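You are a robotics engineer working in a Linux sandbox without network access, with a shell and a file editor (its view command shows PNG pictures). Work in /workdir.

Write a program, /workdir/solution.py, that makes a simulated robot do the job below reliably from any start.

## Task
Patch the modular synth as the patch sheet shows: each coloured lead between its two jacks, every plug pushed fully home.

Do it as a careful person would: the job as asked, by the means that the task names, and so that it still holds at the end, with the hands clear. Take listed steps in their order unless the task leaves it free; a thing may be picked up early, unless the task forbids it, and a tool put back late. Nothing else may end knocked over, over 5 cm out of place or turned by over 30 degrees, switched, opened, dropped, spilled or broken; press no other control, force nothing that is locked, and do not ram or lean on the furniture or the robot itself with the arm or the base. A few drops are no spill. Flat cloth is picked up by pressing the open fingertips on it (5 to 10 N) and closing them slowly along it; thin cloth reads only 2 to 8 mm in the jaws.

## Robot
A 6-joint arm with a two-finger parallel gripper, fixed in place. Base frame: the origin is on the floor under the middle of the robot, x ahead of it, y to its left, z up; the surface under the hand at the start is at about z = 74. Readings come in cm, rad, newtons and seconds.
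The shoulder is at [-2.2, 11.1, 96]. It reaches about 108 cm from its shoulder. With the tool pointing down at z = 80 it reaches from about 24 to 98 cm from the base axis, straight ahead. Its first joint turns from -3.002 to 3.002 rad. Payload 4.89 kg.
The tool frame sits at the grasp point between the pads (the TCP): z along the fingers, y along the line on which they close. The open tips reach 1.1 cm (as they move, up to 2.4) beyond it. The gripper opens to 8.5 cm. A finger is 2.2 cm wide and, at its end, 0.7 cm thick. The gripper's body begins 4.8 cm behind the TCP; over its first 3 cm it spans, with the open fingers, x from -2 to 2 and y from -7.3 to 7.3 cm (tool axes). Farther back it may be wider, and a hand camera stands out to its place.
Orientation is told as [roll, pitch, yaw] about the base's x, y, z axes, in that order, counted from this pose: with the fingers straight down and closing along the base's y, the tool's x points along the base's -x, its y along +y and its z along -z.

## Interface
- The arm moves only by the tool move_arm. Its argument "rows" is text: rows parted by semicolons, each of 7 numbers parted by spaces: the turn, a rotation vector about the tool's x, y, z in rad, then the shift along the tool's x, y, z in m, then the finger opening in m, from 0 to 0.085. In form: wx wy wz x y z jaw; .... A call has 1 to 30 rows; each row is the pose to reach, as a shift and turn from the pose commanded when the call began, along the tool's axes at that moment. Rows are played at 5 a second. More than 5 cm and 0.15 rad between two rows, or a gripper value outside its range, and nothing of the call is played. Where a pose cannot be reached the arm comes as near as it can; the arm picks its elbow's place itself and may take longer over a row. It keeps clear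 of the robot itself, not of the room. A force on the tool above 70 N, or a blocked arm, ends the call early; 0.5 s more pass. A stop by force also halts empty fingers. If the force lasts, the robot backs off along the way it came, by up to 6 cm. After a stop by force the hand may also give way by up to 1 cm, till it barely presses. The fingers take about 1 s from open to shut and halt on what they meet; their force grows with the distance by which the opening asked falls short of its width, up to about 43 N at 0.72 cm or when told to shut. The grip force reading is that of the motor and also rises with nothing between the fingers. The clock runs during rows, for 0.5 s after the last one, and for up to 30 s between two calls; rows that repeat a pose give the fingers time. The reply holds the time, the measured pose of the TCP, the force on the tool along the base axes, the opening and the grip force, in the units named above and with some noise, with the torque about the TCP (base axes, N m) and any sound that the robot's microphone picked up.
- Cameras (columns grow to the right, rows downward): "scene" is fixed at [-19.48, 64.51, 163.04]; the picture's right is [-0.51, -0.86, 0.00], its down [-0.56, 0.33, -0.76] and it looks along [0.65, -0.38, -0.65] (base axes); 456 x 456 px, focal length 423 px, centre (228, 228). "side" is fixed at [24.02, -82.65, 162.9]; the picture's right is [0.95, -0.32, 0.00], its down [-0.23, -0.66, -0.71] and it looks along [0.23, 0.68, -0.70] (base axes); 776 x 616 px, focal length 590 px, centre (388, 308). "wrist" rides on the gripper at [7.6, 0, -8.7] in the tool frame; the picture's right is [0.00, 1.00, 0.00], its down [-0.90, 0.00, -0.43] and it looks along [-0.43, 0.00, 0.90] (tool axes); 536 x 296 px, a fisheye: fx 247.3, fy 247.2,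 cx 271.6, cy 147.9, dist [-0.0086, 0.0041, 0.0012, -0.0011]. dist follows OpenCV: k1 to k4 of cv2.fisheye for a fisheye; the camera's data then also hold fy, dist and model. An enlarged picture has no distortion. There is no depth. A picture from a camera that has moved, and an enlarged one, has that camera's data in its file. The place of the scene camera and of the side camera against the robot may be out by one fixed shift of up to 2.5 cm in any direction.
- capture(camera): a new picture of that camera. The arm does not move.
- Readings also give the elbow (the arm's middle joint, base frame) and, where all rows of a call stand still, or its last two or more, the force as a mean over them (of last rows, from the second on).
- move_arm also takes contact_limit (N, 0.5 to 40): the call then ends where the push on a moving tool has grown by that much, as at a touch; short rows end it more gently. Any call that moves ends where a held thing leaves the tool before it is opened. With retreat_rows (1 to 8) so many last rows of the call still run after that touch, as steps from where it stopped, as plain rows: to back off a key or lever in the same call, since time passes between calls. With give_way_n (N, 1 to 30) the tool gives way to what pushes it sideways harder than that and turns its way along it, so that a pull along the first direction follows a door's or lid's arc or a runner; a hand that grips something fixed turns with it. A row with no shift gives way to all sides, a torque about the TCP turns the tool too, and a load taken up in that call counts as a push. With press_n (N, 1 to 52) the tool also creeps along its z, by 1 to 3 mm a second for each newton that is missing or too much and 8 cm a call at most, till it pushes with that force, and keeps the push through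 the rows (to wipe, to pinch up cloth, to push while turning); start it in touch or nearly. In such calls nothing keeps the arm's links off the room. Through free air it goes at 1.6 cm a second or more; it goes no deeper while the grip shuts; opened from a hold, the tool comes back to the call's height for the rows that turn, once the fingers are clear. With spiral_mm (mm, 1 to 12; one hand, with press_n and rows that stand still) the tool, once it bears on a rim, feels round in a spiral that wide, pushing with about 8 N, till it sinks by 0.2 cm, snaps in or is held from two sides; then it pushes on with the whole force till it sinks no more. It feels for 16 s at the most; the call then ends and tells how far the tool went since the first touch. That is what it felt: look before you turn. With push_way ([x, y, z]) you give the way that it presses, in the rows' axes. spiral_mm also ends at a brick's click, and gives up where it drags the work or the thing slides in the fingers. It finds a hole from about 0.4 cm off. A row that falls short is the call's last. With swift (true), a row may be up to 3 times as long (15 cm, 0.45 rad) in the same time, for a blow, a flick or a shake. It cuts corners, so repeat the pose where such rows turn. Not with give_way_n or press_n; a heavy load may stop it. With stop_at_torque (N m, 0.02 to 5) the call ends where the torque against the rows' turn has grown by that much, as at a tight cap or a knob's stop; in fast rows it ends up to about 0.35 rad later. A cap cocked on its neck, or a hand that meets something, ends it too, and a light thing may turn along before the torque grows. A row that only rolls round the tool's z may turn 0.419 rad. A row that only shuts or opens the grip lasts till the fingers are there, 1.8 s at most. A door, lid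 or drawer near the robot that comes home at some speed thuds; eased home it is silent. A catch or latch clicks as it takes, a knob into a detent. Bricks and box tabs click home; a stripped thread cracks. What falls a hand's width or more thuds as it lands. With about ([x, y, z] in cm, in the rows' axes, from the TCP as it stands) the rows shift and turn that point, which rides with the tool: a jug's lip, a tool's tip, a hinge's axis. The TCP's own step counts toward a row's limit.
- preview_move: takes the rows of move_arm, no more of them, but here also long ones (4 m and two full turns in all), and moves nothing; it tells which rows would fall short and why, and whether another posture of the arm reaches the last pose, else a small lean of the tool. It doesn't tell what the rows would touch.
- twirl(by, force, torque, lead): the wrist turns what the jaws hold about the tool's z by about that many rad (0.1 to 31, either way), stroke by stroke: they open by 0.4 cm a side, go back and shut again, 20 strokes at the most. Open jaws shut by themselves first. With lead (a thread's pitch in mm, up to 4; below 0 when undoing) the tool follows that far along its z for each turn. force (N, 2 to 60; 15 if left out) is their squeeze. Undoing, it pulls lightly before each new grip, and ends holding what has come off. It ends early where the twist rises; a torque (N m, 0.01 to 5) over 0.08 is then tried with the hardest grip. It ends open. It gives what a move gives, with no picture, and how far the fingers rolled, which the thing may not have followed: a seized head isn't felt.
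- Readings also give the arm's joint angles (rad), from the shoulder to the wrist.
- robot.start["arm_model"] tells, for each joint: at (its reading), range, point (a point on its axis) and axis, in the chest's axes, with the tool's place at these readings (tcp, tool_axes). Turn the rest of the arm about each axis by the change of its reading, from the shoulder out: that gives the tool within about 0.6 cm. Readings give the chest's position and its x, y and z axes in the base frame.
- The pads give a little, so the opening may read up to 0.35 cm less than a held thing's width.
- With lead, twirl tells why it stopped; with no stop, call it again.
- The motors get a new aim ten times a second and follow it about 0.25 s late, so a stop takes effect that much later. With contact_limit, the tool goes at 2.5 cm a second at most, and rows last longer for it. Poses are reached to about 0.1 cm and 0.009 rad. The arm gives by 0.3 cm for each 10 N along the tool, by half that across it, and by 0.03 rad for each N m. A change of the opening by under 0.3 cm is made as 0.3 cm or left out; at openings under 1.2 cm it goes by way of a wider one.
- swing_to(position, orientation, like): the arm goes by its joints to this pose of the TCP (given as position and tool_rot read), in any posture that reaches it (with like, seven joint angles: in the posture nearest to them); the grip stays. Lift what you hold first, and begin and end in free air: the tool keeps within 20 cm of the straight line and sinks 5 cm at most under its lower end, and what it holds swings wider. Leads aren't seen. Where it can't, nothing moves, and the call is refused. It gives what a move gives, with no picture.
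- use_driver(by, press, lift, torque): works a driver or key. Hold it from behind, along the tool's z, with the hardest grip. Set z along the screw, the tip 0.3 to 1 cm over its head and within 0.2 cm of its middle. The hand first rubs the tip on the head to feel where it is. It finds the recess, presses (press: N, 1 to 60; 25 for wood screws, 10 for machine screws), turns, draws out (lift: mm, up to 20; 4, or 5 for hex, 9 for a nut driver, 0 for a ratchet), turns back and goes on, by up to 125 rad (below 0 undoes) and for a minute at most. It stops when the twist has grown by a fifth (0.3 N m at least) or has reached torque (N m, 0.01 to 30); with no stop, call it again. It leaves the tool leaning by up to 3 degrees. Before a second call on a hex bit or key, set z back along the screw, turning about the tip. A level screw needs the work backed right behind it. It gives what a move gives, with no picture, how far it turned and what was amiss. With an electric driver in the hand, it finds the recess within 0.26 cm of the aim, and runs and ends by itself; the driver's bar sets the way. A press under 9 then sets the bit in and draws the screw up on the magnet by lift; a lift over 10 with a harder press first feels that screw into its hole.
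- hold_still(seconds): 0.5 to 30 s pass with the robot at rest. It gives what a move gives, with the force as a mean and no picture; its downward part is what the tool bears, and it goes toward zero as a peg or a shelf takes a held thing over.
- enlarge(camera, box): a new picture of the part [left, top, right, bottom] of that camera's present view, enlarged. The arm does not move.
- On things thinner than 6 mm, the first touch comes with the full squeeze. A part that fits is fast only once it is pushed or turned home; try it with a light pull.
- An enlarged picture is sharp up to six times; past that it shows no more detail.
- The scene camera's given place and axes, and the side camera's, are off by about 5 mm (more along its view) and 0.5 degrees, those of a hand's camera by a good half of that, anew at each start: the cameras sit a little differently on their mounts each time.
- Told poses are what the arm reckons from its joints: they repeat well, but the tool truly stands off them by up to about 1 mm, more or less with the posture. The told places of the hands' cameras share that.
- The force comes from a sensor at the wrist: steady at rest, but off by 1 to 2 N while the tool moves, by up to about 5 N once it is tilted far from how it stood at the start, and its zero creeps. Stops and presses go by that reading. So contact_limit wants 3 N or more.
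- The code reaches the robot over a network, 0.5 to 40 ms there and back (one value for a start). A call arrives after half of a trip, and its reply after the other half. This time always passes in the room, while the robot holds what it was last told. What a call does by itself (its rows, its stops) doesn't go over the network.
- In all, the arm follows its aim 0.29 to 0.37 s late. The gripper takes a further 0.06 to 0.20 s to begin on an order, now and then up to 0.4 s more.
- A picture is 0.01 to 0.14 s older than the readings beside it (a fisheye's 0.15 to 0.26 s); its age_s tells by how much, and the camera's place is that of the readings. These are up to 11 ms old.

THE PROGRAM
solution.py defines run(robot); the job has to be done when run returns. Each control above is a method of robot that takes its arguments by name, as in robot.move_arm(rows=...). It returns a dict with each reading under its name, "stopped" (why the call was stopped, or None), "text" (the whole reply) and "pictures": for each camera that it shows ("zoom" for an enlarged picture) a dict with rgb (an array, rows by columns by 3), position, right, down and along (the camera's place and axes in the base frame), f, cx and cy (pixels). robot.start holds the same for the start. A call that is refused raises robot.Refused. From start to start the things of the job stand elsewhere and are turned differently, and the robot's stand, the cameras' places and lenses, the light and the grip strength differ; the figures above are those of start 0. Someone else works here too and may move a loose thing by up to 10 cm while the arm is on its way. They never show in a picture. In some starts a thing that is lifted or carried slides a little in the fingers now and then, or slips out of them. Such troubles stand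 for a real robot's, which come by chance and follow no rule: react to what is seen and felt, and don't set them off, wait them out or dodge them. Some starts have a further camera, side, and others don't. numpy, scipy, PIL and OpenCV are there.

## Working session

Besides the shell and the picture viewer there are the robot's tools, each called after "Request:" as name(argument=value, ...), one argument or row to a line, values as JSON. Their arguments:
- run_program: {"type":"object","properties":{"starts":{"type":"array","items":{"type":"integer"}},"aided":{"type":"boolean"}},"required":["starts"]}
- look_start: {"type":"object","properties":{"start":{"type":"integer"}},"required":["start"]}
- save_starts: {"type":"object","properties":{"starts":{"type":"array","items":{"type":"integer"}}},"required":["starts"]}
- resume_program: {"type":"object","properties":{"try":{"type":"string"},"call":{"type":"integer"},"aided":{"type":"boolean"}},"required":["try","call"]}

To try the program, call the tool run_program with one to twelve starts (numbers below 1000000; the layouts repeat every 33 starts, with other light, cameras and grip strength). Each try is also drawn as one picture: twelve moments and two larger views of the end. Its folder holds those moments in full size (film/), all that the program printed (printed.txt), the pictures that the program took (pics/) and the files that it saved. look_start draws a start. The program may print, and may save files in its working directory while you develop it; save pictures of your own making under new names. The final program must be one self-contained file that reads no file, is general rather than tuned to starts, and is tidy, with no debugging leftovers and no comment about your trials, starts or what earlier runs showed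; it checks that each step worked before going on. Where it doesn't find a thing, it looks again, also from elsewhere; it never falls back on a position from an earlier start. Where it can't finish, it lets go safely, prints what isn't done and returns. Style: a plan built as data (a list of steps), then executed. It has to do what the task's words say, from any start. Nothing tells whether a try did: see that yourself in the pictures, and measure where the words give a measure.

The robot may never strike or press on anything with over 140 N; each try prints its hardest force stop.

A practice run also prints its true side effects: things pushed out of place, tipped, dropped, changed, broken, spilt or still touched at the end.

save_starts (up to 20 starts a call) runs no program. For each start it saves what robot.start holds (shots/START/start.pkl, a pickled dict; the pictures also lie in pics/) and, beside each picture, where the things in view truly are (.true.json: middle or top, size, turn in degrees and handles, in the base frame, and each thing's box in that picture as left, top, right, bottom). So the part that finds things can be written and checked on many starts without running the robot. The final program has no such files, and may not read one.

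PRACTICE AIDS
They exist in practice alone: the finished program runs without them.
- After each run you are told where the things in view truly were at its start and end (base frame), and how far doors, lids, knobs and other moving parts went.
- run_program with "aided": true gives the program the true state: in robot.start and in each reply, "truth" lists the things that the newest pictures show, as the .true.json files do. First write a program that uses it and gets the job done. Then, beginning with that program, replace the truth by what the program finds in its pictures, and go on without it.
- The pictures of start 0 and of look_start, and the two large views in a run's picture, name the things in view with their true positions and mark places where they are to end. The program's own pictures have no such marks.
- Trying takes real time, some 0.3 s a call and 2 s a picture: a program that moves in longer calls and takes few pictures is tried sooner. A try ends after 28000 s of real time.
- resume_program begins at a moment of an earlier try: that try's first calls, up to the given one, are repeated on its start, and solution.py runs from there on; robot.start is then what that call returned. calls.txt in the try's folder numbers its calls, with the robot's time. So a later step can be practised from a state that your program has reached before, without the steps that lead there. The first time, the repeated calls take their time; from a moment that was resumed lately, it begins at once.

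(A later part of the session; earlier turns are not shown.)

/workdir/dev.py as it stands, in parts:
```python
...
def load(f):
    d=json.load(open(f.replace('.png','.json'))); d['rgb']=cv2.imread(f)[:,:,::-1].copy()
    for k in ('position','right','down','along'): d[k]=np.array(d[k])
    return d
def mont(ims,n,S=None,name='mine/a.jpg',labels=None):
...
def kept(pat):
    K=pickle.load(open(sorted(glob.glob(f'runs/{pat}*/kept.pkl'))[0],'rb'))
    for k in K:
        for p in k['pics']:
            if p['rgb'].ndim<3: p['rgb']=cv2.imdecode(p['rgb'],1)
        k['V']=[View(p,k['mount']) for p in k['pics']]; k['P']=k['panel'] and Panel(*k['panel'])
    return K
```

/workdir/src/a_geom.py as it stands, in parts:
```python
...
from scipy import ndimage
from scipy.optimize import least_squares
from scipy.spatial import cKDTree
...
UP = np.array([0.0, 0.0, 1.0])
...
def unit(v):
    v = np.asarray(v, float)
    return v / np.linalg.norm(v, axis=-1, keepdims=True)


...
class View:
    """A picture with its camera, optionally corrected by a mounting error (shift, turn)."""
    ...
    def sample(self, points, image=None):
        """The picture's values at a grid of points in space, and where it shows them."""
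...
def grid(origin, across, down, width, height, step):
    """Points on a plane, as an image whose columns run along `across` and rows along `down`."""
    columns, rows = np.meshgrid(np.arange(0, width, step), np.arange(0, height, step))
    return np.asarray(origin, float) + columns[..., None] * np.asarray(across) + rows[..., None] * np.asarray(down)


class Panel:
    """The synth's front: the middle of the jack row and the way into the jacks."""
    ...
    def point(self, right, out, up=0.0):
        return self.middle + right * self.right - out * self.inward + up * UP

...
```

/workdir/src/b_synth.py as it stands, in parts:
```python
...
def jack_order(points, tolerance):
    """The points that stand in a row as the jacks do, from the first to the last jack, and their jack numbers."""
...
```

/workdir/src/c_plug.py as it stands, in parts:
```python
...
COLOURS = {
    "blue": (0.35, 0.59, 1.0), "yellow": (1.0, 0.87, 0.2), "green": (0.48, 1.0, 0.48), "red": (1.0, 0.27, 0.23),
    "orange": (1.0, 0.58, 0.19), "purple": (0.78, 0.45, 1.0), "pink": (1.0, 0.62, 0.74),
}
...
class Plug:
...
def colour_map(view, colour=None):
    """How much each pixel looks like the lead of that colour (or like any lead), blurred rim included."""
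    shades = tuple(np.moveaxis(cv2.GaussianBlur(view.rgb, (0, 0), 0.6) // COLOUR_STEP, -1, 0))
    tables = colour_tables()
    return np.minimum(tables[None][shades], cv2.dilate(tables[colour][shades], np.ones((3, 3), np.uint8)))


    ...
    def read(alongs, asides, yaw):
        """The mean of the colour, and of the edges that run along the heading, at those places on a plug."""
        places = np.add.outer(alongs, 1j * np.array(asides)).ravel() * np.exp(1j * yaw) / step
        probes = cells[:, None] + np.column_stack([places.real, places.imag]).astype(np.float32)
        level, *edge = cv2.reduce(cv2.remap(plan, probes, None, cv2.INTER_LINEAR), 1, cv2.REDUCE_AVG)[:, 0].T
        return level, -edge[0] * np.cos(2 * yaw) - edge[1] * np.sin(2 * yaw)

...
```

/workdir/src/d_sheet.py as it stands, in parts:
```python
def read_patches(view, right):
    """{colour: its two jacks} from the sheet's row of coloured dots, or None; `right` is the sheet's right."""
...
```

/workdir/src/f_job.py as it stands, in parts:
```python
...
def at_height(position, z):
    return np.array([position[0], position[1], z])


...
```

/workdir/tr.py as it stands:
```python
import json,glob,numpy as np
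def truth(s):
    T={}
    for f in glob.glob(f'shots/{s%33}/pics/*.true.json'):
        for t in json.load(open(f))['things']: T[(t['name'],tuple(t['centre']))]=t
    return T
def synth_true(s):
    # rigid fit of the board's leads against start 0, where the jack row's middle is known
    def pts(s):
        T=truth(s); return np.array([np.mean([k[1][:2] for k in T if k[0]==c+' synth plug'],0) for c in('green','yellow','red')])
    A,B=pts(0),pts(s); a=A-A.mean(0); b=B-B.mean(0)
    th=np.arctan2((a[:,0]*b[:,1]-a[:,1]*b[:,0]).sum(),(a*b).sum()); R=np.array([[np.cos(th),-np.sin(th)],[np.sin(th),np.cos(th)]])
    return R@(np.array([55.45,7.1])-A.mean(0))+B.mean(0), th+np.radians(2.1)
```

View /workdir/mine/a.jpg

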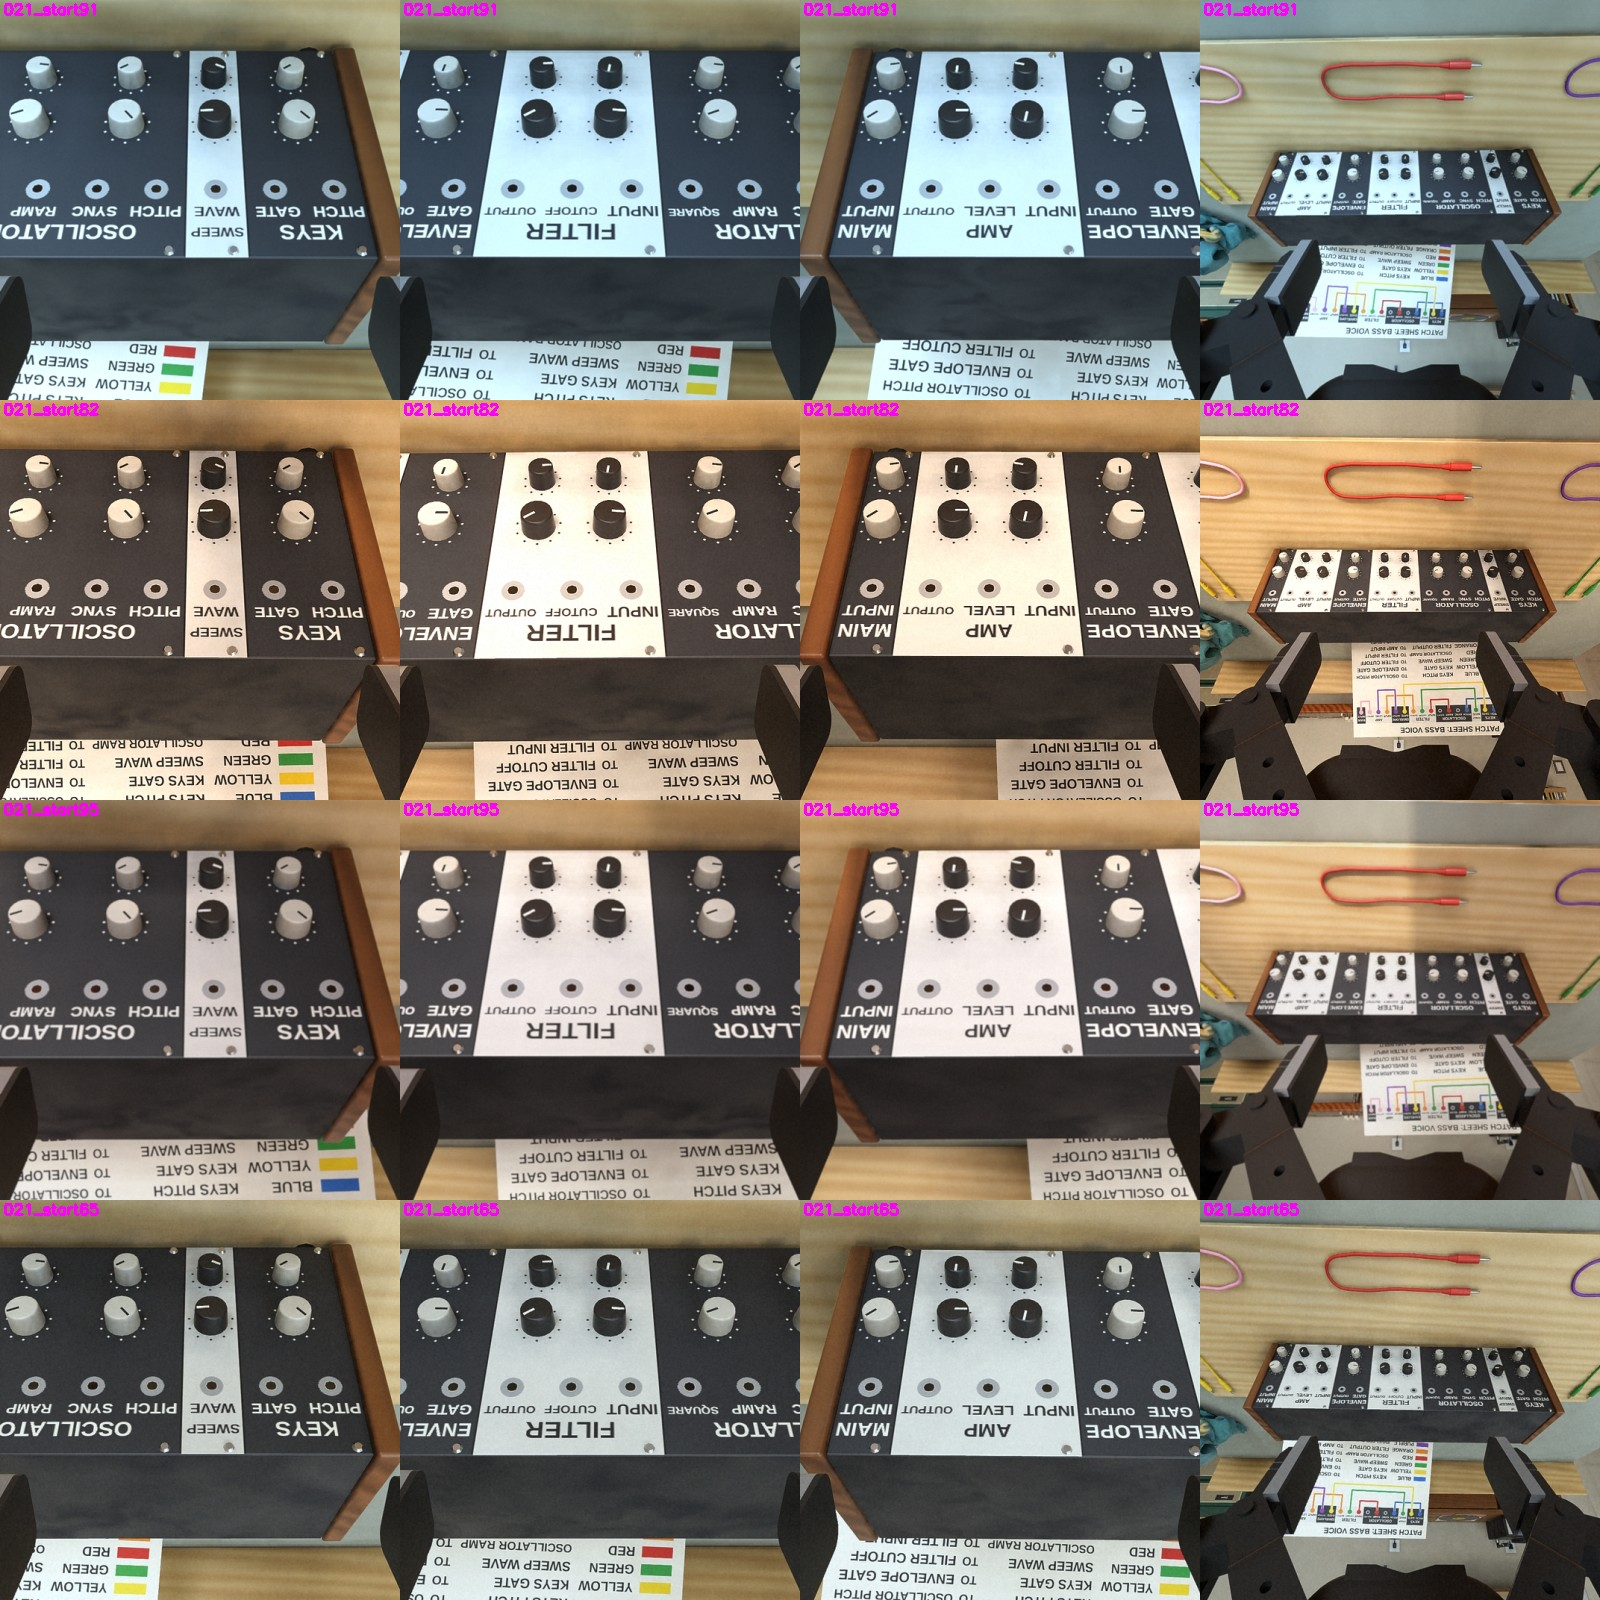

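```bash
cd /workdir && cat > wb.py <<'EOF'
exec(open('dev.py').read())
S=pickle.load(open('mine/set2.pkl','rb'))
def dec(p): 
    p=dict(p)
    if p['rgb'].ndim<3: p['rgb']=cv2.imdecode(p['rgb'],1)
    return p
def VV(k): return [View(dec(p),k['mount']) for p in k['pics']]
np.set_printoptions(precision=2,suppress=True,linewidth=200)
EOF
cat > t12.py <<'EOF'
exec(open('wb.py').read())
for n,k in S.items():
    P=Panel(*k['ref']['panel']); V=VV(k['ref'])
    px=[]
    for v in V:
        rgb,seen=v.sample(grid(P.point(-20,0,2.5),P.right,-UP,40,10,0.1),cv2.GaussianBlur(v.rgb,(0,0),1.5)); px.append(rgb[seen])
    px=np.vstack(px).astype(float); m=px.max(1)
    hi=px[(m>130)&(m<245)]; lo=px[m<100]; 
    r=lambda a:np.median(a/a[:,1:2],0)[[0,2]]
    row=View(dec(k['row']['pics'][0]),k['ref']['mount'])
    b,seen=row.sample(grid(at_height(P.point(-20,6),74.9),P.right,-P.inward,40,3,0.1)); b=b[seen].astype(float)
    w=VV(k['wide'][1])[0]
    b2,seen=w.sample(grid(at_height(P.point(-20,4),74.9),P.right,-P.inward,40,3,0.1)); b2=b2[seen].astype(float)
    print(n,'hi',r(hi),int(np.median(hi[:,1])),'lo',r(lo),int(np.median(lo[:,1])),'sat %.2f'%(m>=250).mean(),'board',r(b),int(np.median(b[:,1])),r(b)/r(hi),r(b2)/r(hi),int(np.median(b2[:,1])))
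EOF
python3 t12.py
```

```text
019_start2 hi [1.07 0.93] 182 lo [1.13 0.92] 47 sat 0.00 board [1.19 0.74] 192 [1.12 0.8 ] [1.05 0.84] 228
019_start5 hi [1.01 0.95] 215 lo [1.04 0.96] 65 sat 0.08 board [1.17 0.7 ] 192 [1.16 0.74] [1.15 0.76] 211
020_start46 hi [0.99 1.  ] 177 lo [1.02 1.02] 43 sat 0.00 board [1.1 0.8] 169 [1.1 0.8] [1.09 0.82] 188
020_start49 hi [1. 1.] 196 lo [0.98 1.08] 72 sat 0.22 board [1.16 0.75] 166 [1.17 0.75] [1.15 0.77] 190
020_start51 hi [0.98 1.01] 196 lo [0.98 1.07] 49 sat 0.00 board [1.19 0.71] 141 [1.22 0.7 ] [1.21 0.71] 133
020_start57 hi [1.05 0.92] 178 lo [1.07 0.94] 53 sat 0.20 board [1.2  0.69] 168 [1.14 0.75] [1.12 0.76] 192
020_start58 hi [0.99 0.98] 190 lo [1.   1.01] 51 sat 0.00 board [1.12 0.76] 204 [1.13 0.78] [1.11 0.79] 229
020_start61 hi [1.07 0.88] 184 lo [1.14 0.86] 46 sat 0.00 board [1.17 0.73] 183 [1.09 0.82] [1.08 0.84] 214
020_start62 hi [1.06 0.93] 167 lo [1.11 0.93] 44 sat 0.00 board [1.18 0.73] 171 [1.11 0.78] [1.11 0.8 ] 176
020_start64 hi [1.02 0.99] 195 lo [1.04 1.03] 75 sat 0.26 board [1.17 0.74] 190 [1.15 0.74] [1.14 0.75] 215
021_start33 hi [1.04 0.96] 175 lo [1.08 0.97] 41 sat 0.00 board [1.21 0.69] 140 [1.16 0.73] [1.14 0.76] 175
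021_start36 hi [1.01 0.95] 204 lo [1.03 0.96] 57 sat 0.08 board [1.14 0.73] 168 [1.13 0.77] [1.11 0.8 ] 199
021_start37 hi [1.06 0.94] 178 lo [1.09 0.95] 67 sat 0.23 board [1.27 0.65] 144 [1.2  0.69] [1.17 0.72] 180
021_start40 hi [1.03 0.94] 193 lo [1.08 0.93] 46 sat 0.00 board [1.24 0.65] 138 [1.2  0.69] [1.19 0.71] 167
021_start41 hi [1.1  0.92] 181 lo [1.19 0.91] 45 sat 0.00 board [1.24 0.73] 163 [1.12 0.79] [1.11 0.81] 192
021_start44 hi [1.04 0.95] 201 lo [1.08 0.95] 52 sat 0.00 board [1.14 0.73] 223 [1.1  0.77] [1.04 0.78] 235
021_start52 hi [1.07 0.96] 191 lo [1.12 0.97] 44 sat 0.00 board [1.25 0.71] 144 [1.18 0.74] [1.16 0.76] 171
021_start65 hi [0.96 1.  ] 202 lo [0.97 1.02] 53 sat 0.00 board [1.09 0.76] 170 [1.14 0.77] [1.14 0.77] 182
021_start71 hi [1. 1.] 207 lo [1.02 1.04] 55 sat 0.00 board [1.18 0.71] 141 [1.18 0.72] [1.18 0.72] 153
021_start82 hi [1.1  0.91] 178 lo [1.15 0.92] 62 sat 0.23 board [1.27 0.66] 176 [1.16 0.73] [1.14 0.74] 203Traceback (most recent call last):
  File "/workdir/t12.py", line 12, in <module>
    w=VV(k['wide'][1])[0]
         ~~~~~~~~~^^^
IndexError: list index out of range
```

```bash
cd /workdir && cat > t12.py <<'EOF'
exec(open('wb.py').read())
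PL={'pink':(38.6,[10.1,14.3]),'purple':(-38.65,[10.1,14.3]),'red':(-7.3,[10.1,14.3])}
def cast(k):
    P=Panel(*k['ref']['panel']); V=VV(k['ref'])
    px=[]
    for v in V:
        rgb,seen=v.sample(grid(P.point(-20,0,2.5),P.right,-UP,40,10,0.1),cv2.GaussianBlur(v.rgb,(0,0),1.5)); px.append(rgb[seen])
    px=np.vstack(px).astype(float); m=px.max(1)
    r=lambda a:np.median(a/a[:,1:2],0)
    return r(px[(m>130)&(m<245)]), r(px[m<100]), r(px[(m>50)&(m<245)])
for n,k in S.items():
    hi,lo,al=cast(k); P=Panel(*k['ref']['panel'])
    s=f'{n[9:]:3} {hi[[0,2]]} {lo[[0,2]]} '
    if len(k['wide'])<3: print(s); continue
    for c,i in (('pink',2),('purple',0),('red',1)):
        w=VV(k['wide'][i])[0]; r,outs=PL[c]
        pts=np.array([[at_height(P.point(r+a,o),75.5) for a in np.linspace(-.8,.8,9)] for o in outs])
        b,_=w.sample(pts); b=np.median(b.reshape(-1,3),0)
        s+=f' {c} {int(b.max())} {b/b.max()} {b/hi/(b/hi).max()}'
    print(s)
EOF
python3 t12.py
```

```text
2   [1.07 0.93] [1.13 0.92]  pink 255 [1.   0.8  0.91] [0.96 0.83 1.  ] purple 247 [0.88 0.59 1.  ] [0.77 0.55 1.  ] red 255 [1.   0.47 0.43] [1.   0.5  0.49]
5   [1.01 0.95] [1.04 0.96]  pink 255 [1.   0.86 0.93] [1.   0.87 0.99] purple 142 [0.84 0.48 1.  ] [0.78 0.46 1.  ] red 223 [1.   0.36 0.3 ] [1.   0.37 0.33]
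46  [0.99 1.  ] [1.02 1.02]  pink 203 [1.   0.74 0.92] [1.   0.73 0.91] purple 222 [0.73 0.5  1.  ] [0.73 0.5  1.  ] red 214 [1.   0.45 0.43] [1.   0.44 0.43]
49  [1. 1.] [0.98 1.08]  pink 213 [1.   0.66 0.8 ] [1.   0.66 0.79] purple 152 [0.72 0.43 1.  ] [0.72 0.44 1.  ] red 186 [1.   0.32 0.29] [1.   0.32 0.29]
51  [0.98 1.01] [0.98 1.07]  pink 186 [1.   0.65 0.79] [1.   0.64 0.77] purple 118 [0.77 0.47 1.  ] [0.8  0.47 1.  ] red 149 [1.   0.34 0.31] [1.   0.34 0.3 ]
57  [1.05 0.92] [1.07 0.94]  pink 254 [1.   0.87 0.93] [0.94 0.86 1.  ] purple 155 [0.8 0.5 1. ] [0.7  0.46 1.  ] red 190 [1.   0.35 0.3 ] [1.   0.37 0.34]
58  [0.99 0.98] [1.   1.01]  pink 240 [1.   0.78 0.89] [1.   0.77 0.9 ] purple 216 [0.78 0.5  1.  ] [0.76 0.49 1.  ] red 246 [1.   0.42 0.37] [1.   0.42 0.38]
61  [1.07 0.88] [1.14 0.86]  pink 254 [1.   0.75 0.82] [1.  0.8 1. ] purple 204 [0.86 0.55 1.  ] [0.71 0.49 1.  ] red 255 [1.   0.43 0.38] [1.   0.46 0.46]
62  [1.06 0.93] [1.11 0.93]  pink 225 [1.   0.69 0.77] [1.   0.73 0.88] purple 168 [0.83 0.5  1.  ] [0.73 0.46 1.  ] red 203 [1.   0.38 0.34] [1.   0.4  0.38]
64  [1.02 0.99] [1.04 1.03]  pink 252 [1.   0.75 0.86] [1.   0.76 0.88] purple 165 [0.79 0.48 1.  ] [0.77 0.47 1.  ] red 230 [1.   0.37 0.33] [1.   0.38 0.34]
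33  [1.04 0.96] [1.08 0.97]  pink 246 [1.   0.73 0.86] [1.   0.76 0.93] purple 220 [0.83 0.55 1.  ] [0.77 0.53 1.  ] red 205 [1.   0.39 0.35] [1.   0.41 0.38]
36  [1.01 0.95] [1.03 0.96]  pink 254 [1.   0.81 0.92] [1.   0.82 0.98] purple 224 [0.78 0.53 1.  ] [0.73 0.51 1.  ] red 232 [1.   0.41 0.37] [1.   0.41 0.39]
37  [1.06 0.94] [1.09 0.95]  pink 226 [1.   0.66 0.73] [1.   0.7  0.82] purple 162 [0.92 0.52 1.  ] [0.81 0.48 1.  ] red 163 [1.   0.27 0.21] [1.   0.28 0.24]
40  [1.03 0.94] [1.08 0.93]  pink 219 [1.   0.67 0.75] [1.   0.69 0.82] purple 147 [0.88 0.52 1.  ] [0.81 0.49 1.  ] red 185 [1.   0.3  0.23] [1.   0.31 0.25]
41  [1.1  0.92] [1.19 0.91]  pink 236 [1.   0.71 0.79] [1.   0.78 0.95] purple 173 [0.9  0.55 1.  ] [0.76 0.5  1.  ] red 231 [1.   0.37 0.33] [1.   0.41 0.39]
44  [1.04 0.95] [1.08 0.95]  pink 255 [1.   0.87 0.97] [0.95 0.85 1.  ] purple 248 [0.86 0.56 1.  ] [0.79 0.54 1.  ] red 255 [1.   0.45 0.4 ] [1.   0.47 0.44]
52  [1.07 0.96] [1.12 0.97]  pink 201 [1.   0.62 0.73] [1.   0.66 0.81] purple 162 [0.85 0.49 1.  ] [0.76 0.47 1.  ] red 204 [1.   0.33 0.29] [1.   0.35 0.32]
65  [0.96 1.  ] [0.97 1.02]  pink 229 [1.   0.72 0.86] [1.   0.69 0.82] purple 172 [0.73 0.48 1.  ] [0.76 0.47 1.  ] red 202 [1.   0.4  0.38] [1.   0.38 0.36]
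71  [1. 1.] [1.02 1.04]  pink 205 [1.   0.67 0.79] [1.   0.67 0.79] purple 129 [0.78 0.48 1.  ] [0.78 0.47 1.  ] red 171 [1.   0.33 0.3 ] [1.   0.33 0.3 ]
82  [1.1  0.91] [1.15 0.92]  pink 250 [1.   0.72 0.76] [1.   0.79 0.92] purple 166 [0.94 0.52 1.  ] [0.78 0.47 1.  ] red 237 [1.   0.33 0.27] [1.   0.36 0.32]
91  [0.85 1.07] [0.8 1.2] 
95  [1.04 0.98] [1.06 1.03]  pink 228 [1.   0.76 0.85] [1.  0.8 0.9] purple 150 [0.84 0.51 1.  ] [0.79 0.5  1.  ] red 226 [1.   0.4  0.35] [1.   0.41 0.38]
```

```bash
cd /workdir && cat >> wb.py <<'EOF'
GREY=np.array([1.01,1.0,0.98])
def fade(rgb): return 1-(rgb/255.)**3
def cast_of(V,P):
    px=[]
    for v in V:
        rgb,seen=v.sample(grid(P.point(-20,0,2.5),P.right,-UP,40,10,0.1),cv2.GaussianBlur(v.rgb,(0,0),1.5)); px.append(rgb[seen])
    px=np.vstack(px).astype(float); m=px.max(1); px=px[(m>90)&(m<230)]
    return 1+np.median((px/px[:,1:2]/GREY-1)/fade(px),0)
def bal(p,cast):
    p=dec(p); rgb=p['rgb'].astype(np.float32); p['rgb']=np.clip(rgb/(1+(cast-1)*fade(rgb))+0.5,0,255).astype(np.uint8); return p
def cast_run(k): return cast_of(VV(k['ref']),Panel(*k['ref']['panel']))
def VB(k,cast): return [View(bal(p,cast),k['mount']) for p in k['pics']]
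EOF
cat > t12.py <<'EOF'
exec(open('wb.py').read())
PL={'pink':(38.6,[10.1,14.3]),'purple':(-38.65,[10.1,14.3]),'red':(-7.3,[10.1,14.3]),'yellow':(None,None)}
ims=[];L=[]
for n,k in S.items():
    cast=cast_run(k); P=Panel(*k['ref']['panel'])
    row=View(dec(k['row']['pics'][0]),k['ref']['mount'])
    s=f'{n[9:]:3} {cast[[0,2]]} {cast_of([row],P)[[0,2]]}'
    sh=View(bal(k['sheet'],cast)); ims.append(sh.rgb); L.append(n[9:])
    r=read_patches(sh,P.right); s+=f' sheet {r and len(r)}'
    if len(k['wide'])<3: print(s); continue
    for c,i in (('pink',2),('purple',0),('red',1)):
        w=VB(k['wide'][i],cast)[0]; r,outs=PL[c]
        pts=np.array([[at_height(P.point(r+a,o),75.5) for a in np.linspace(-.8,.8,9)] for o in outs])
        b,_=w.sample(pts); b=np.median(b.reshape(-1,3),0)
        s+=f' {c} {int(b.max())} {b/b.max()}'
    print(s)
mont(ims,6,labels=L)
EOF
python3 t12.py
```

```text
2   [1.1  0.93] [1.09 0.93] sheet 7 pink 255 [1.   0.8  0.92] purple 249 [0.84 0.58 1.  ] red 255 [1.   0.47 0.46]
5   [1.01 0.94] [1.01 0.97] sheet 7 pink 255 [1.   0.86 0.94] purple 150 [0.78 0.46 1.  ] red 222 [1.   0.36 0.33]
46  [0.98 1.02] [0.99 1.02] sheet 7 pink 205 [1.   0.73 0.89] purple 220 [0.75 0.51 1.  ] red 216 [1.   0.44 0.42]
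49  [0.98 1.06] [0.97 1.06] sheet 7 pink 214 [1.   0.66 0.77] purple 145 [0.77 0.46 1.  ] red 189 [1.   0.32 0.28]
51  [0.95 1.06] [0.96 1.06] sheet 7 pink 191 [1.   0.63 0.74] purple 112 [0.85 0.49 1.  ] red 155 [1.   0.33 0.28]
57  [1.07 0.92] [1.06 0.94] sheet None pink 254 [1.   0.87 0.94] purple 166 [0.71 0.47 1.  ] red 183 [1.   0.37 0.34]
58  [0.98 1.  ] [0.98 1.  ] sheet 7 pink 241 [1.   0.77 0.88] purple 216 [0.79 0.5  1.  ] red 246 [1.   0.42 0.37]
61  [1.11 0.87] [1.1  0.88] sheet 7 pink 254 [1.   0.75 0.88] purple 218 [0.75 0.51 1.  ] red 255 [1.   0.43 0.43]
62  [1.07 0.93] [1.07 0.93] sheet None pink 220 [1.   0.71 0.83] purple 177 [0.74 0.48 1.  ] red 196 [1.   0.39 0.38]
64  [1.02 1.03] [1.02 1.02] sheet None pink 252 [1.   0.75 0.85] purple 161 [0.79 0.49 1.  ] red 229 [1.   0.37 0.33]
33  [1.05 0.96] [1.04 0.97] sheet 7 pink 245 [1.   0.74 0.88] purple 224 [0.79 0.54 1.  ] red 200 [1.   0.4  0.38]
36  [1.   0.95] [1.   0.96] sheet 7 pink 254 [1.   0.81 0.93] purple 227 [0.76 0.53 1.  ] red 232 [1.   0.41 0.38]
37  [1.07 0.95] [1.07 0.96] sheet 7 pink 222 [1.   0.67 0.77] purple 169 [0.83 0.5  1.  ] red 155 [1.   0.28 0.23]
40  [1.04 0.93] [1.04 0.94] sheet 7 pink 215 [1.   0.68 0.8 ] purple 155 [0.81 0.49 1.  ] red 180 [1.   0.31 0.26]
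41  [1.17 0.92] [1.14 0.93] sheet 7 pink 228 [1.   0.73 0.86] purple 184 [0.75 0.51 1.  ] red 222 [1.   0.39 0.37]
44  [1.06 0.94] [1.06 0.95] sheet 7 pink 255 [1.   0.87 0.97] purple 249 [0.84 0.56 1.  ] red 255 [1.   0.45 0.42]
52  [1.12 0.96] [1.1  0.96] sheet 7 pink 189 [1.   0.66 0.8 ] purple 167 [0.74 0.47 1.  ] red 193 [1.   0.35 0.32]
65  [0.92 1.03] [0.93 1.03] sheet None pink 234 [1.   0.71 0.82] purple 169 [0.8  0.49 1.  ] red 211 [1.   0.38 0.35]
71  [0.99 1.03] [0.99 1.03] sheet 7 pink 207 [1.   0.66 0.76] purple 126 [0.81 0.49 1.  ] red 173 [1.   0.33 0.29]
82  [1.13 0.91] [1.13 0.92] sheet 7 pink 249 [1.   0.72 0.81] purple 177 [0.8  0.48 1.  ] red 231 [1.   0.34 0.3 ]
91  [0.8  1.16] [0.8  1.18] sheet None
95  [1.07 1.  ] [1.04 1.01] sheet None pink 224 [1.   0.78 0.86] purple 150 [0.79 0.51 1.  ] red 221 [1.   0.4  0.36]
```

View /workdir/mine/a.jpg

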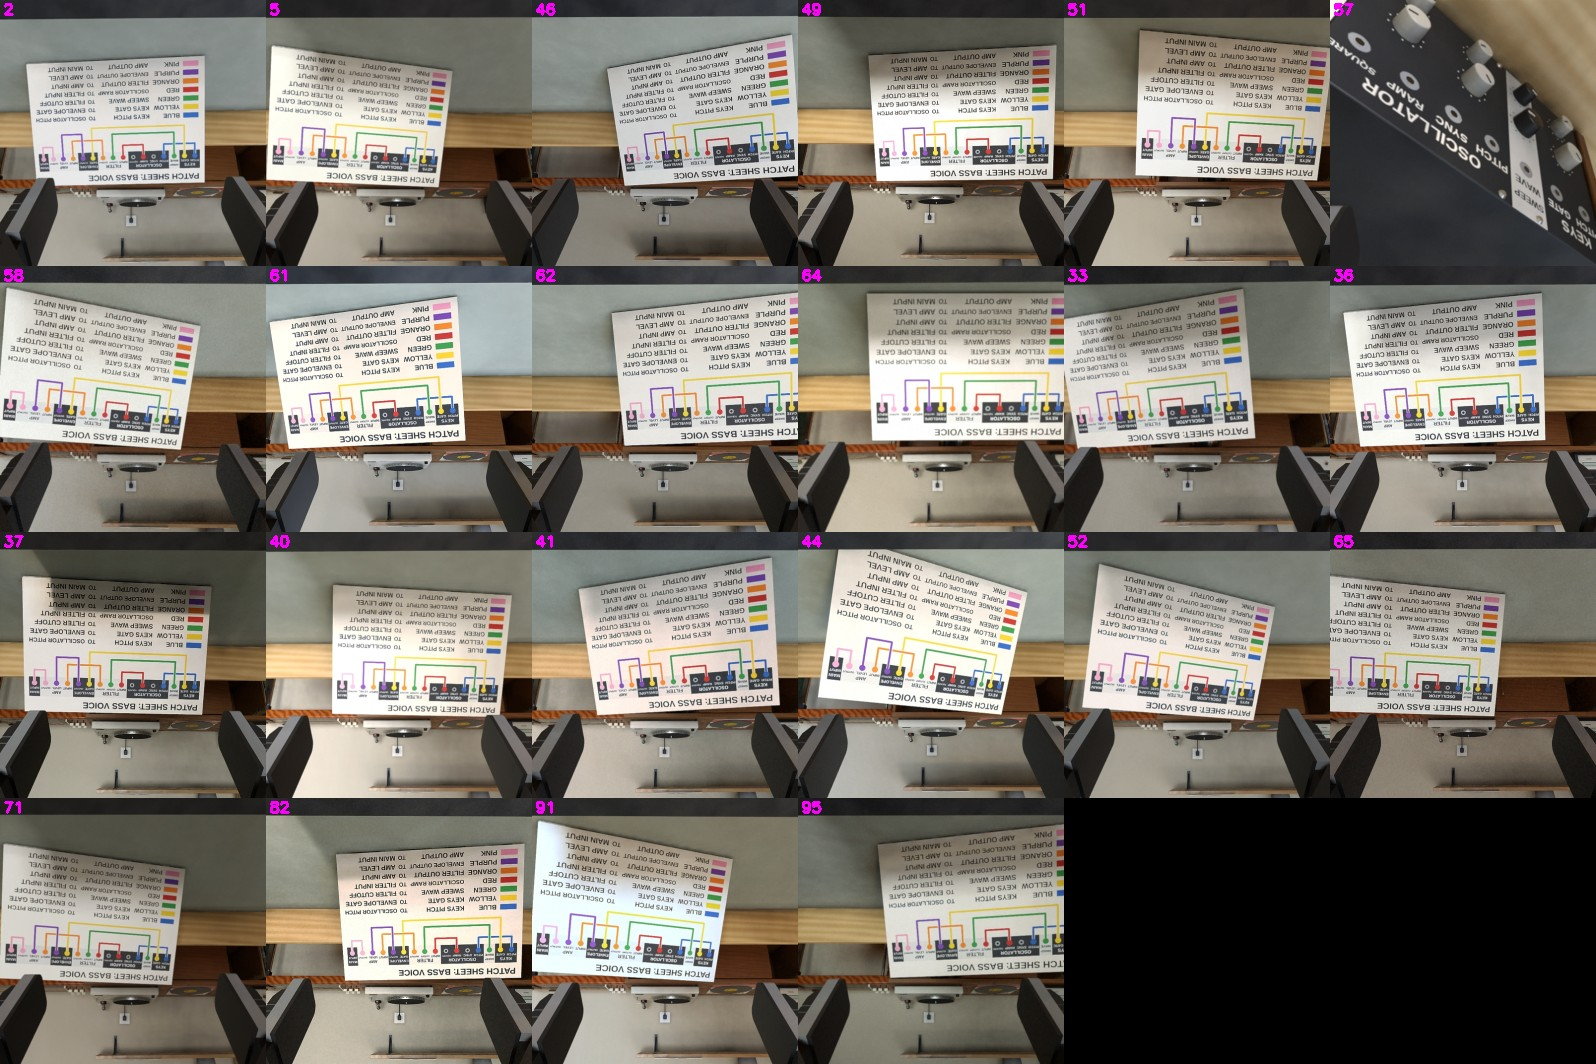

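```bash
cd /workdir && cat > t12.py <<'EOF'
exec(open('wb.py').read())
k=S['021_start91']; cast=cast_run(k); P=Panel(*k['ref']['panel'])
K=kept('021_start91'); sh=[q for q in K if q['name']=='sheet']
print(len(sh))
for q in sh:
    v=View(bal(q['pics'][0],cast)); r=read_patches(v,P.right); print(r and len(r),end=' ')
v=View(bal(k['sheet'],cast)); raw=k['sheet']['rgb']
print(v.rgb.shape)
a=v.rgb[250:420,0:460]; 
disc = cv2.getStructuringElement(cv2.MORPH_ELLIPSE, (5, 5))
solid = np.array([cv2.GaussianBlur(cv2.erode(colour_map(v, colour), disc), (0, 0), 1.5) for colour in COLOURS])
d=(solid.max(0)[250:420,0:460]*255).astype(np.uint8)
im=np.vstack([raw[250:420,0:460],a,np.dstack([d]*3)])
cv2.imwrite('mine/a.png',cv2.resize(im[:,:,::-1],None,fx=2.5,fy=2.5,interpolation=cv2.INTER_NEAREST))
EOF
python3 t12.py
```

```text
18
None None None None None 7 7 None None None None 7 7 None None None None None (536, 536, 3)
```

View /workdir/mine/a.png

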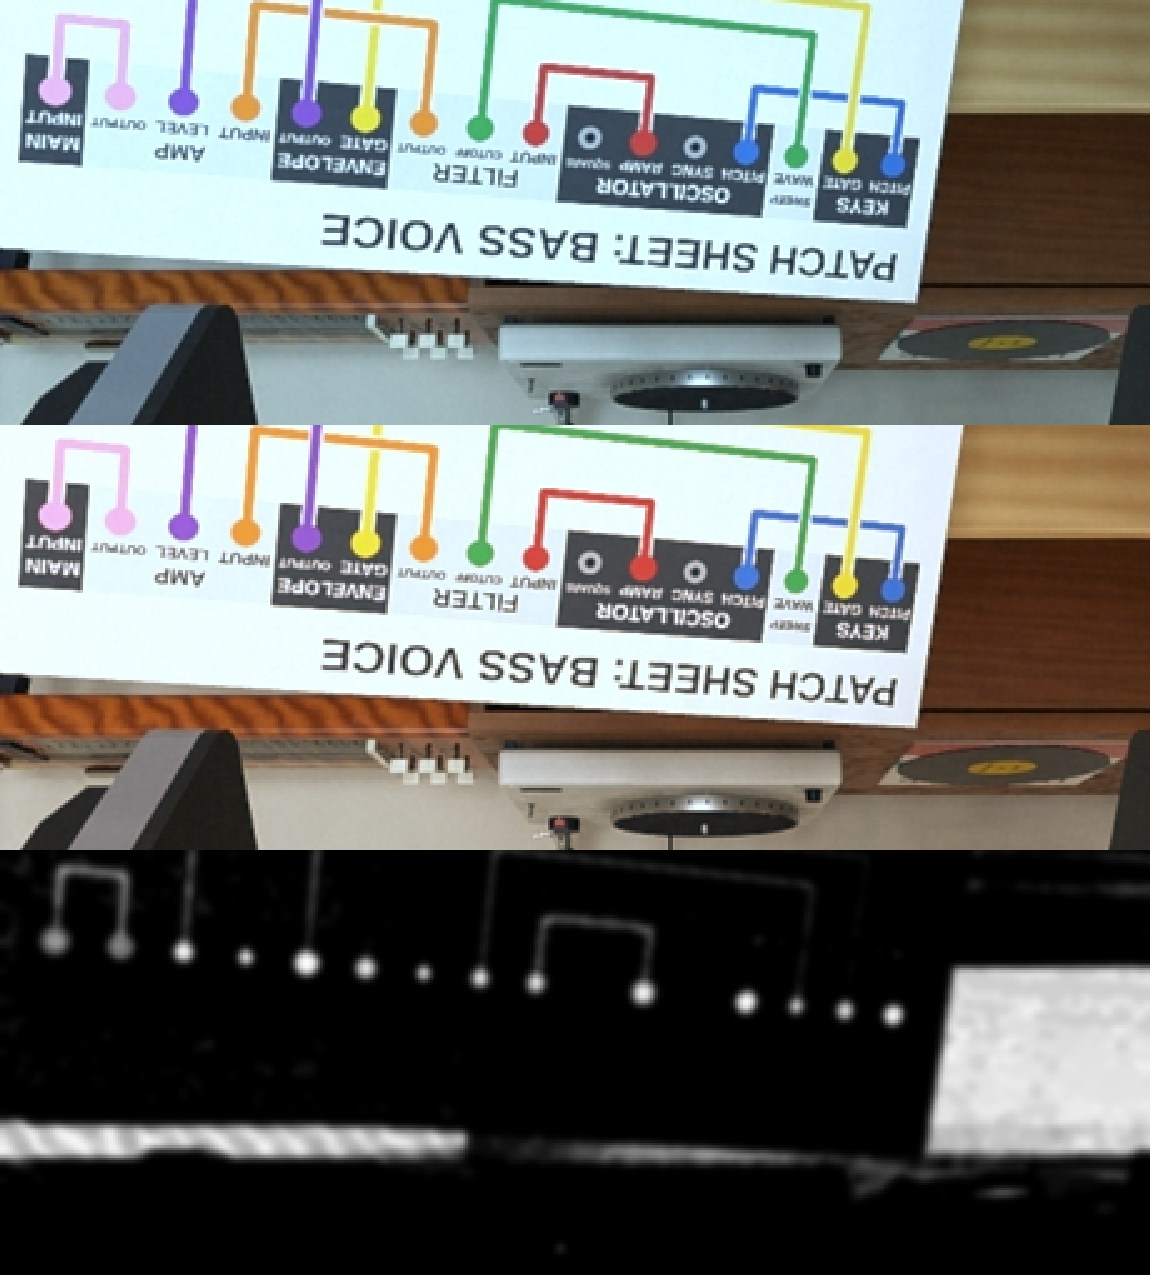

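```bash
cd /workdir && cp -r src src_old21 && cat > src/d_sheet.py <<'EOF'


def read_patches(view, right):
    """{colour: its two jacks} from the sheet's row of coloured dots, or None; `right` is the sheet's right."""
    rgb = cv2.GaussianBlur(view.rgb.astype(np.float32), (0, 0), 1.0) + 1
    xx, yy, xy = (ndimage.gaussian_filter(np.ptp(rgb, axis=-1), 3.0, order) for order in ((0, 2), (2, 0), (1, 1)))
    roundness = -(xx + yy) / 2 - np.hypot((xx - yy) / 2, xy)
    peaks = np.argwhere((roundness > 0.3) & (roundness == ndimage.maximum_filter(roundness, 11)))
    peaks = peaks[np.argsort(-roundness[tuple(peaks.T)])[:120]]
    row, jacks = jack_order(peaks[:, ::-1] * np.sign(view.axes[:, 0] @ right), 3.0)
    if len(row) != 2 * len(COLOURS):
        return None
    tints = unit(rgb[tuple(peaks[row].T)])
    unlike = np.linalg.norm(np.repeat(unit(list(COLOURS.values())), 2, axis=0)[:, None] - tints, axis=-1)
    pairs = np.sort(linear_sum_assignment(unlike ** 2)[1].reshape(-1, 2))
    apart = np.linalg.norm(tints[pairs[:, 0], None] - tints[pairs[:, 1]], axis=-1)
    if any(apart.argmin(1) != np.arange(len(pairs))):
        return None
    return {colour: jacks[pair].tolist() for colour, pair in zip(COLOURS, pairs)}
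EOF
sed -i 's/from scipy.optimize import least_squares/from scipy.optimize import least_squares, linear_sum_assignment/' src/a_geom.py
cat > t12.py <<'EOF'
exec(open('wb.py').read())
import time
PAT={'blue': [0, 3], 'yellow': [1, 10], 'green': [2, 8], 'red': [5, 7], 'orange': [9, 12], 'purple': [11, 13], 'pink': [14, 15]}
def res(v,P):
    r=read_patches(v,P.right); return '-' if r is None else 'ok' if r==PAT else 'WRONG'+str(r)
for n,k in S.items():
    cast=cast_run(k); P=Panel(*k['ref']['panel']); t=time.time()
    ex=[q for q in kept(n) if q['name']=='sheet'] if n[9:] in('91','62','64','65','95') else []
    print(n,res(View(k['sheet']),P),res(View(bal(k['sheet'],cast)),P),'%.2f'%(time.time()-t),*[res(View(bal(q['pics'][0],cast)),P) for q in ex],'|',*[res(q['V'][0],P) for q in ex])
EOF
python3 t12.py
```

```text
019_start2 ok ok 0.25 |
019_start5 ok ok 0.24 |
020_start46 ok ok 0.25 |
020_start49 ok ok 0.26 |
020_start51 - - 0.27 |
020_start57 - - 0.21 |
020_start58 ok ok 0.25 |
020_start61 ok ok 0.27 |
020_start62 - - 2.36 - | -
020_start64 - - 1.07 - - - ok ok - | - - - ok ok -
021_start33 ok ok 0.24 |
021_start36 ok ok 0.24 |
021_start37 ok ok 0.24 |
021_start40 ok ok 0.25 |
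021_start41 ok ok 0.26 |
021_start44 ok ok 0.25 |
021_start52 - - 0.25 |
021_start65 - - 0.95 - - | - -
021_start71 ok ok 0.24 |
021_start82 ok ok 0.29 |
021_start91 - ok 0.39 ok - ok - - - ok - - ok - ok - - ok ok - ok | - - - - - - - - - - - - - - - - - -
021_start95 - - 1.02 - | -
```

```bash
cd /workdir && cat > t13.py <<'EOF'
exec(open('wb.py').read())
ims=[]
for n,b in [('020_start51',1),('021_start52',1),('021_start91',0),('021_start91',2)]:
    k=S[n]; P=Panel(*k['ref']['panel'])
    pic=k['sheet'] if b<2 else [q for q in kept(n) if q['name']=='sheet'][3]['pics'][0]
    view=View(bal(pic,cast_run(k)) if b else pic); right=P.right
    rgb = cv2.GaussianBlur(view.rgb.astype(np.float32), (0, 0), 1.0) + 1
    xx, yy, xy = (ndimage.gaussian_filter(np.ptp(rgb, axis=-1), 3.0, order) for order in ((0, 2), (2, 0), (1, 1)))
    roundness = -(xx + yy) / 2 - np.hypot((xx - yy) / 2, xy)
    peaks = np.argwhere((roundness > 0.3) & (roundness == ndimage.maximum_filter(roundness, 11)))
    peaks = peaks[np.argsort(-roundness[tuple(peaks.T)])[:120]]
    row, jacks = jack_order(peaks[:, ::-1] * np.sign(view.axes[:, 0] @ right), 3.0)
    print(n,len(peaks),jacks,roundness[tuple(peaks[row].T)] if len(row) else '')
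    im=view.rgb.copy()
    for y,x in peaks: cv2.circle(im,(int(x),int(y)),int(2+roundness[y,x]),(0,255,255),1)
    ims.append(im)
mont(ims,2,S=780)
EOF
python3 t13.py
```

```text
020_start51 88 [ 0  1  2  4  6  7  8  9 10 11 12 13 14 15] [4.31 1.79 3.08 3.67 3.66 2.15 4.75 4.69 2.57 4.89 2.62 1.89 1.78 1.08]
021_start52 83 [ 0  1  2  4  6  7  8  9 10 11 12 13 14 15] [4.69 2.11 3.27 3.87 3.59 2.32 4.88 4.73 2.57 4.73 2.75 1.81 1.93 1.07]
021_start91 88 [ 0  1  2  3  4  5  6  7  8  9 10 11 12 13 14 15] [3.71 3.8  1.8  3.78 0.34 2.99 0.33 2.8  2.   3.96 4.01 2.77 4.03 2.94 0.85 0.83]
021_start91 95 [ 0  1  2  4  6  7  8  9 10 11 12 13 14 15] [4.76 2.17 4.12 4.14 4.2  2.27 4.92 4.7  3.15 4.75 3.24 1.22 1.27 0.55]
```

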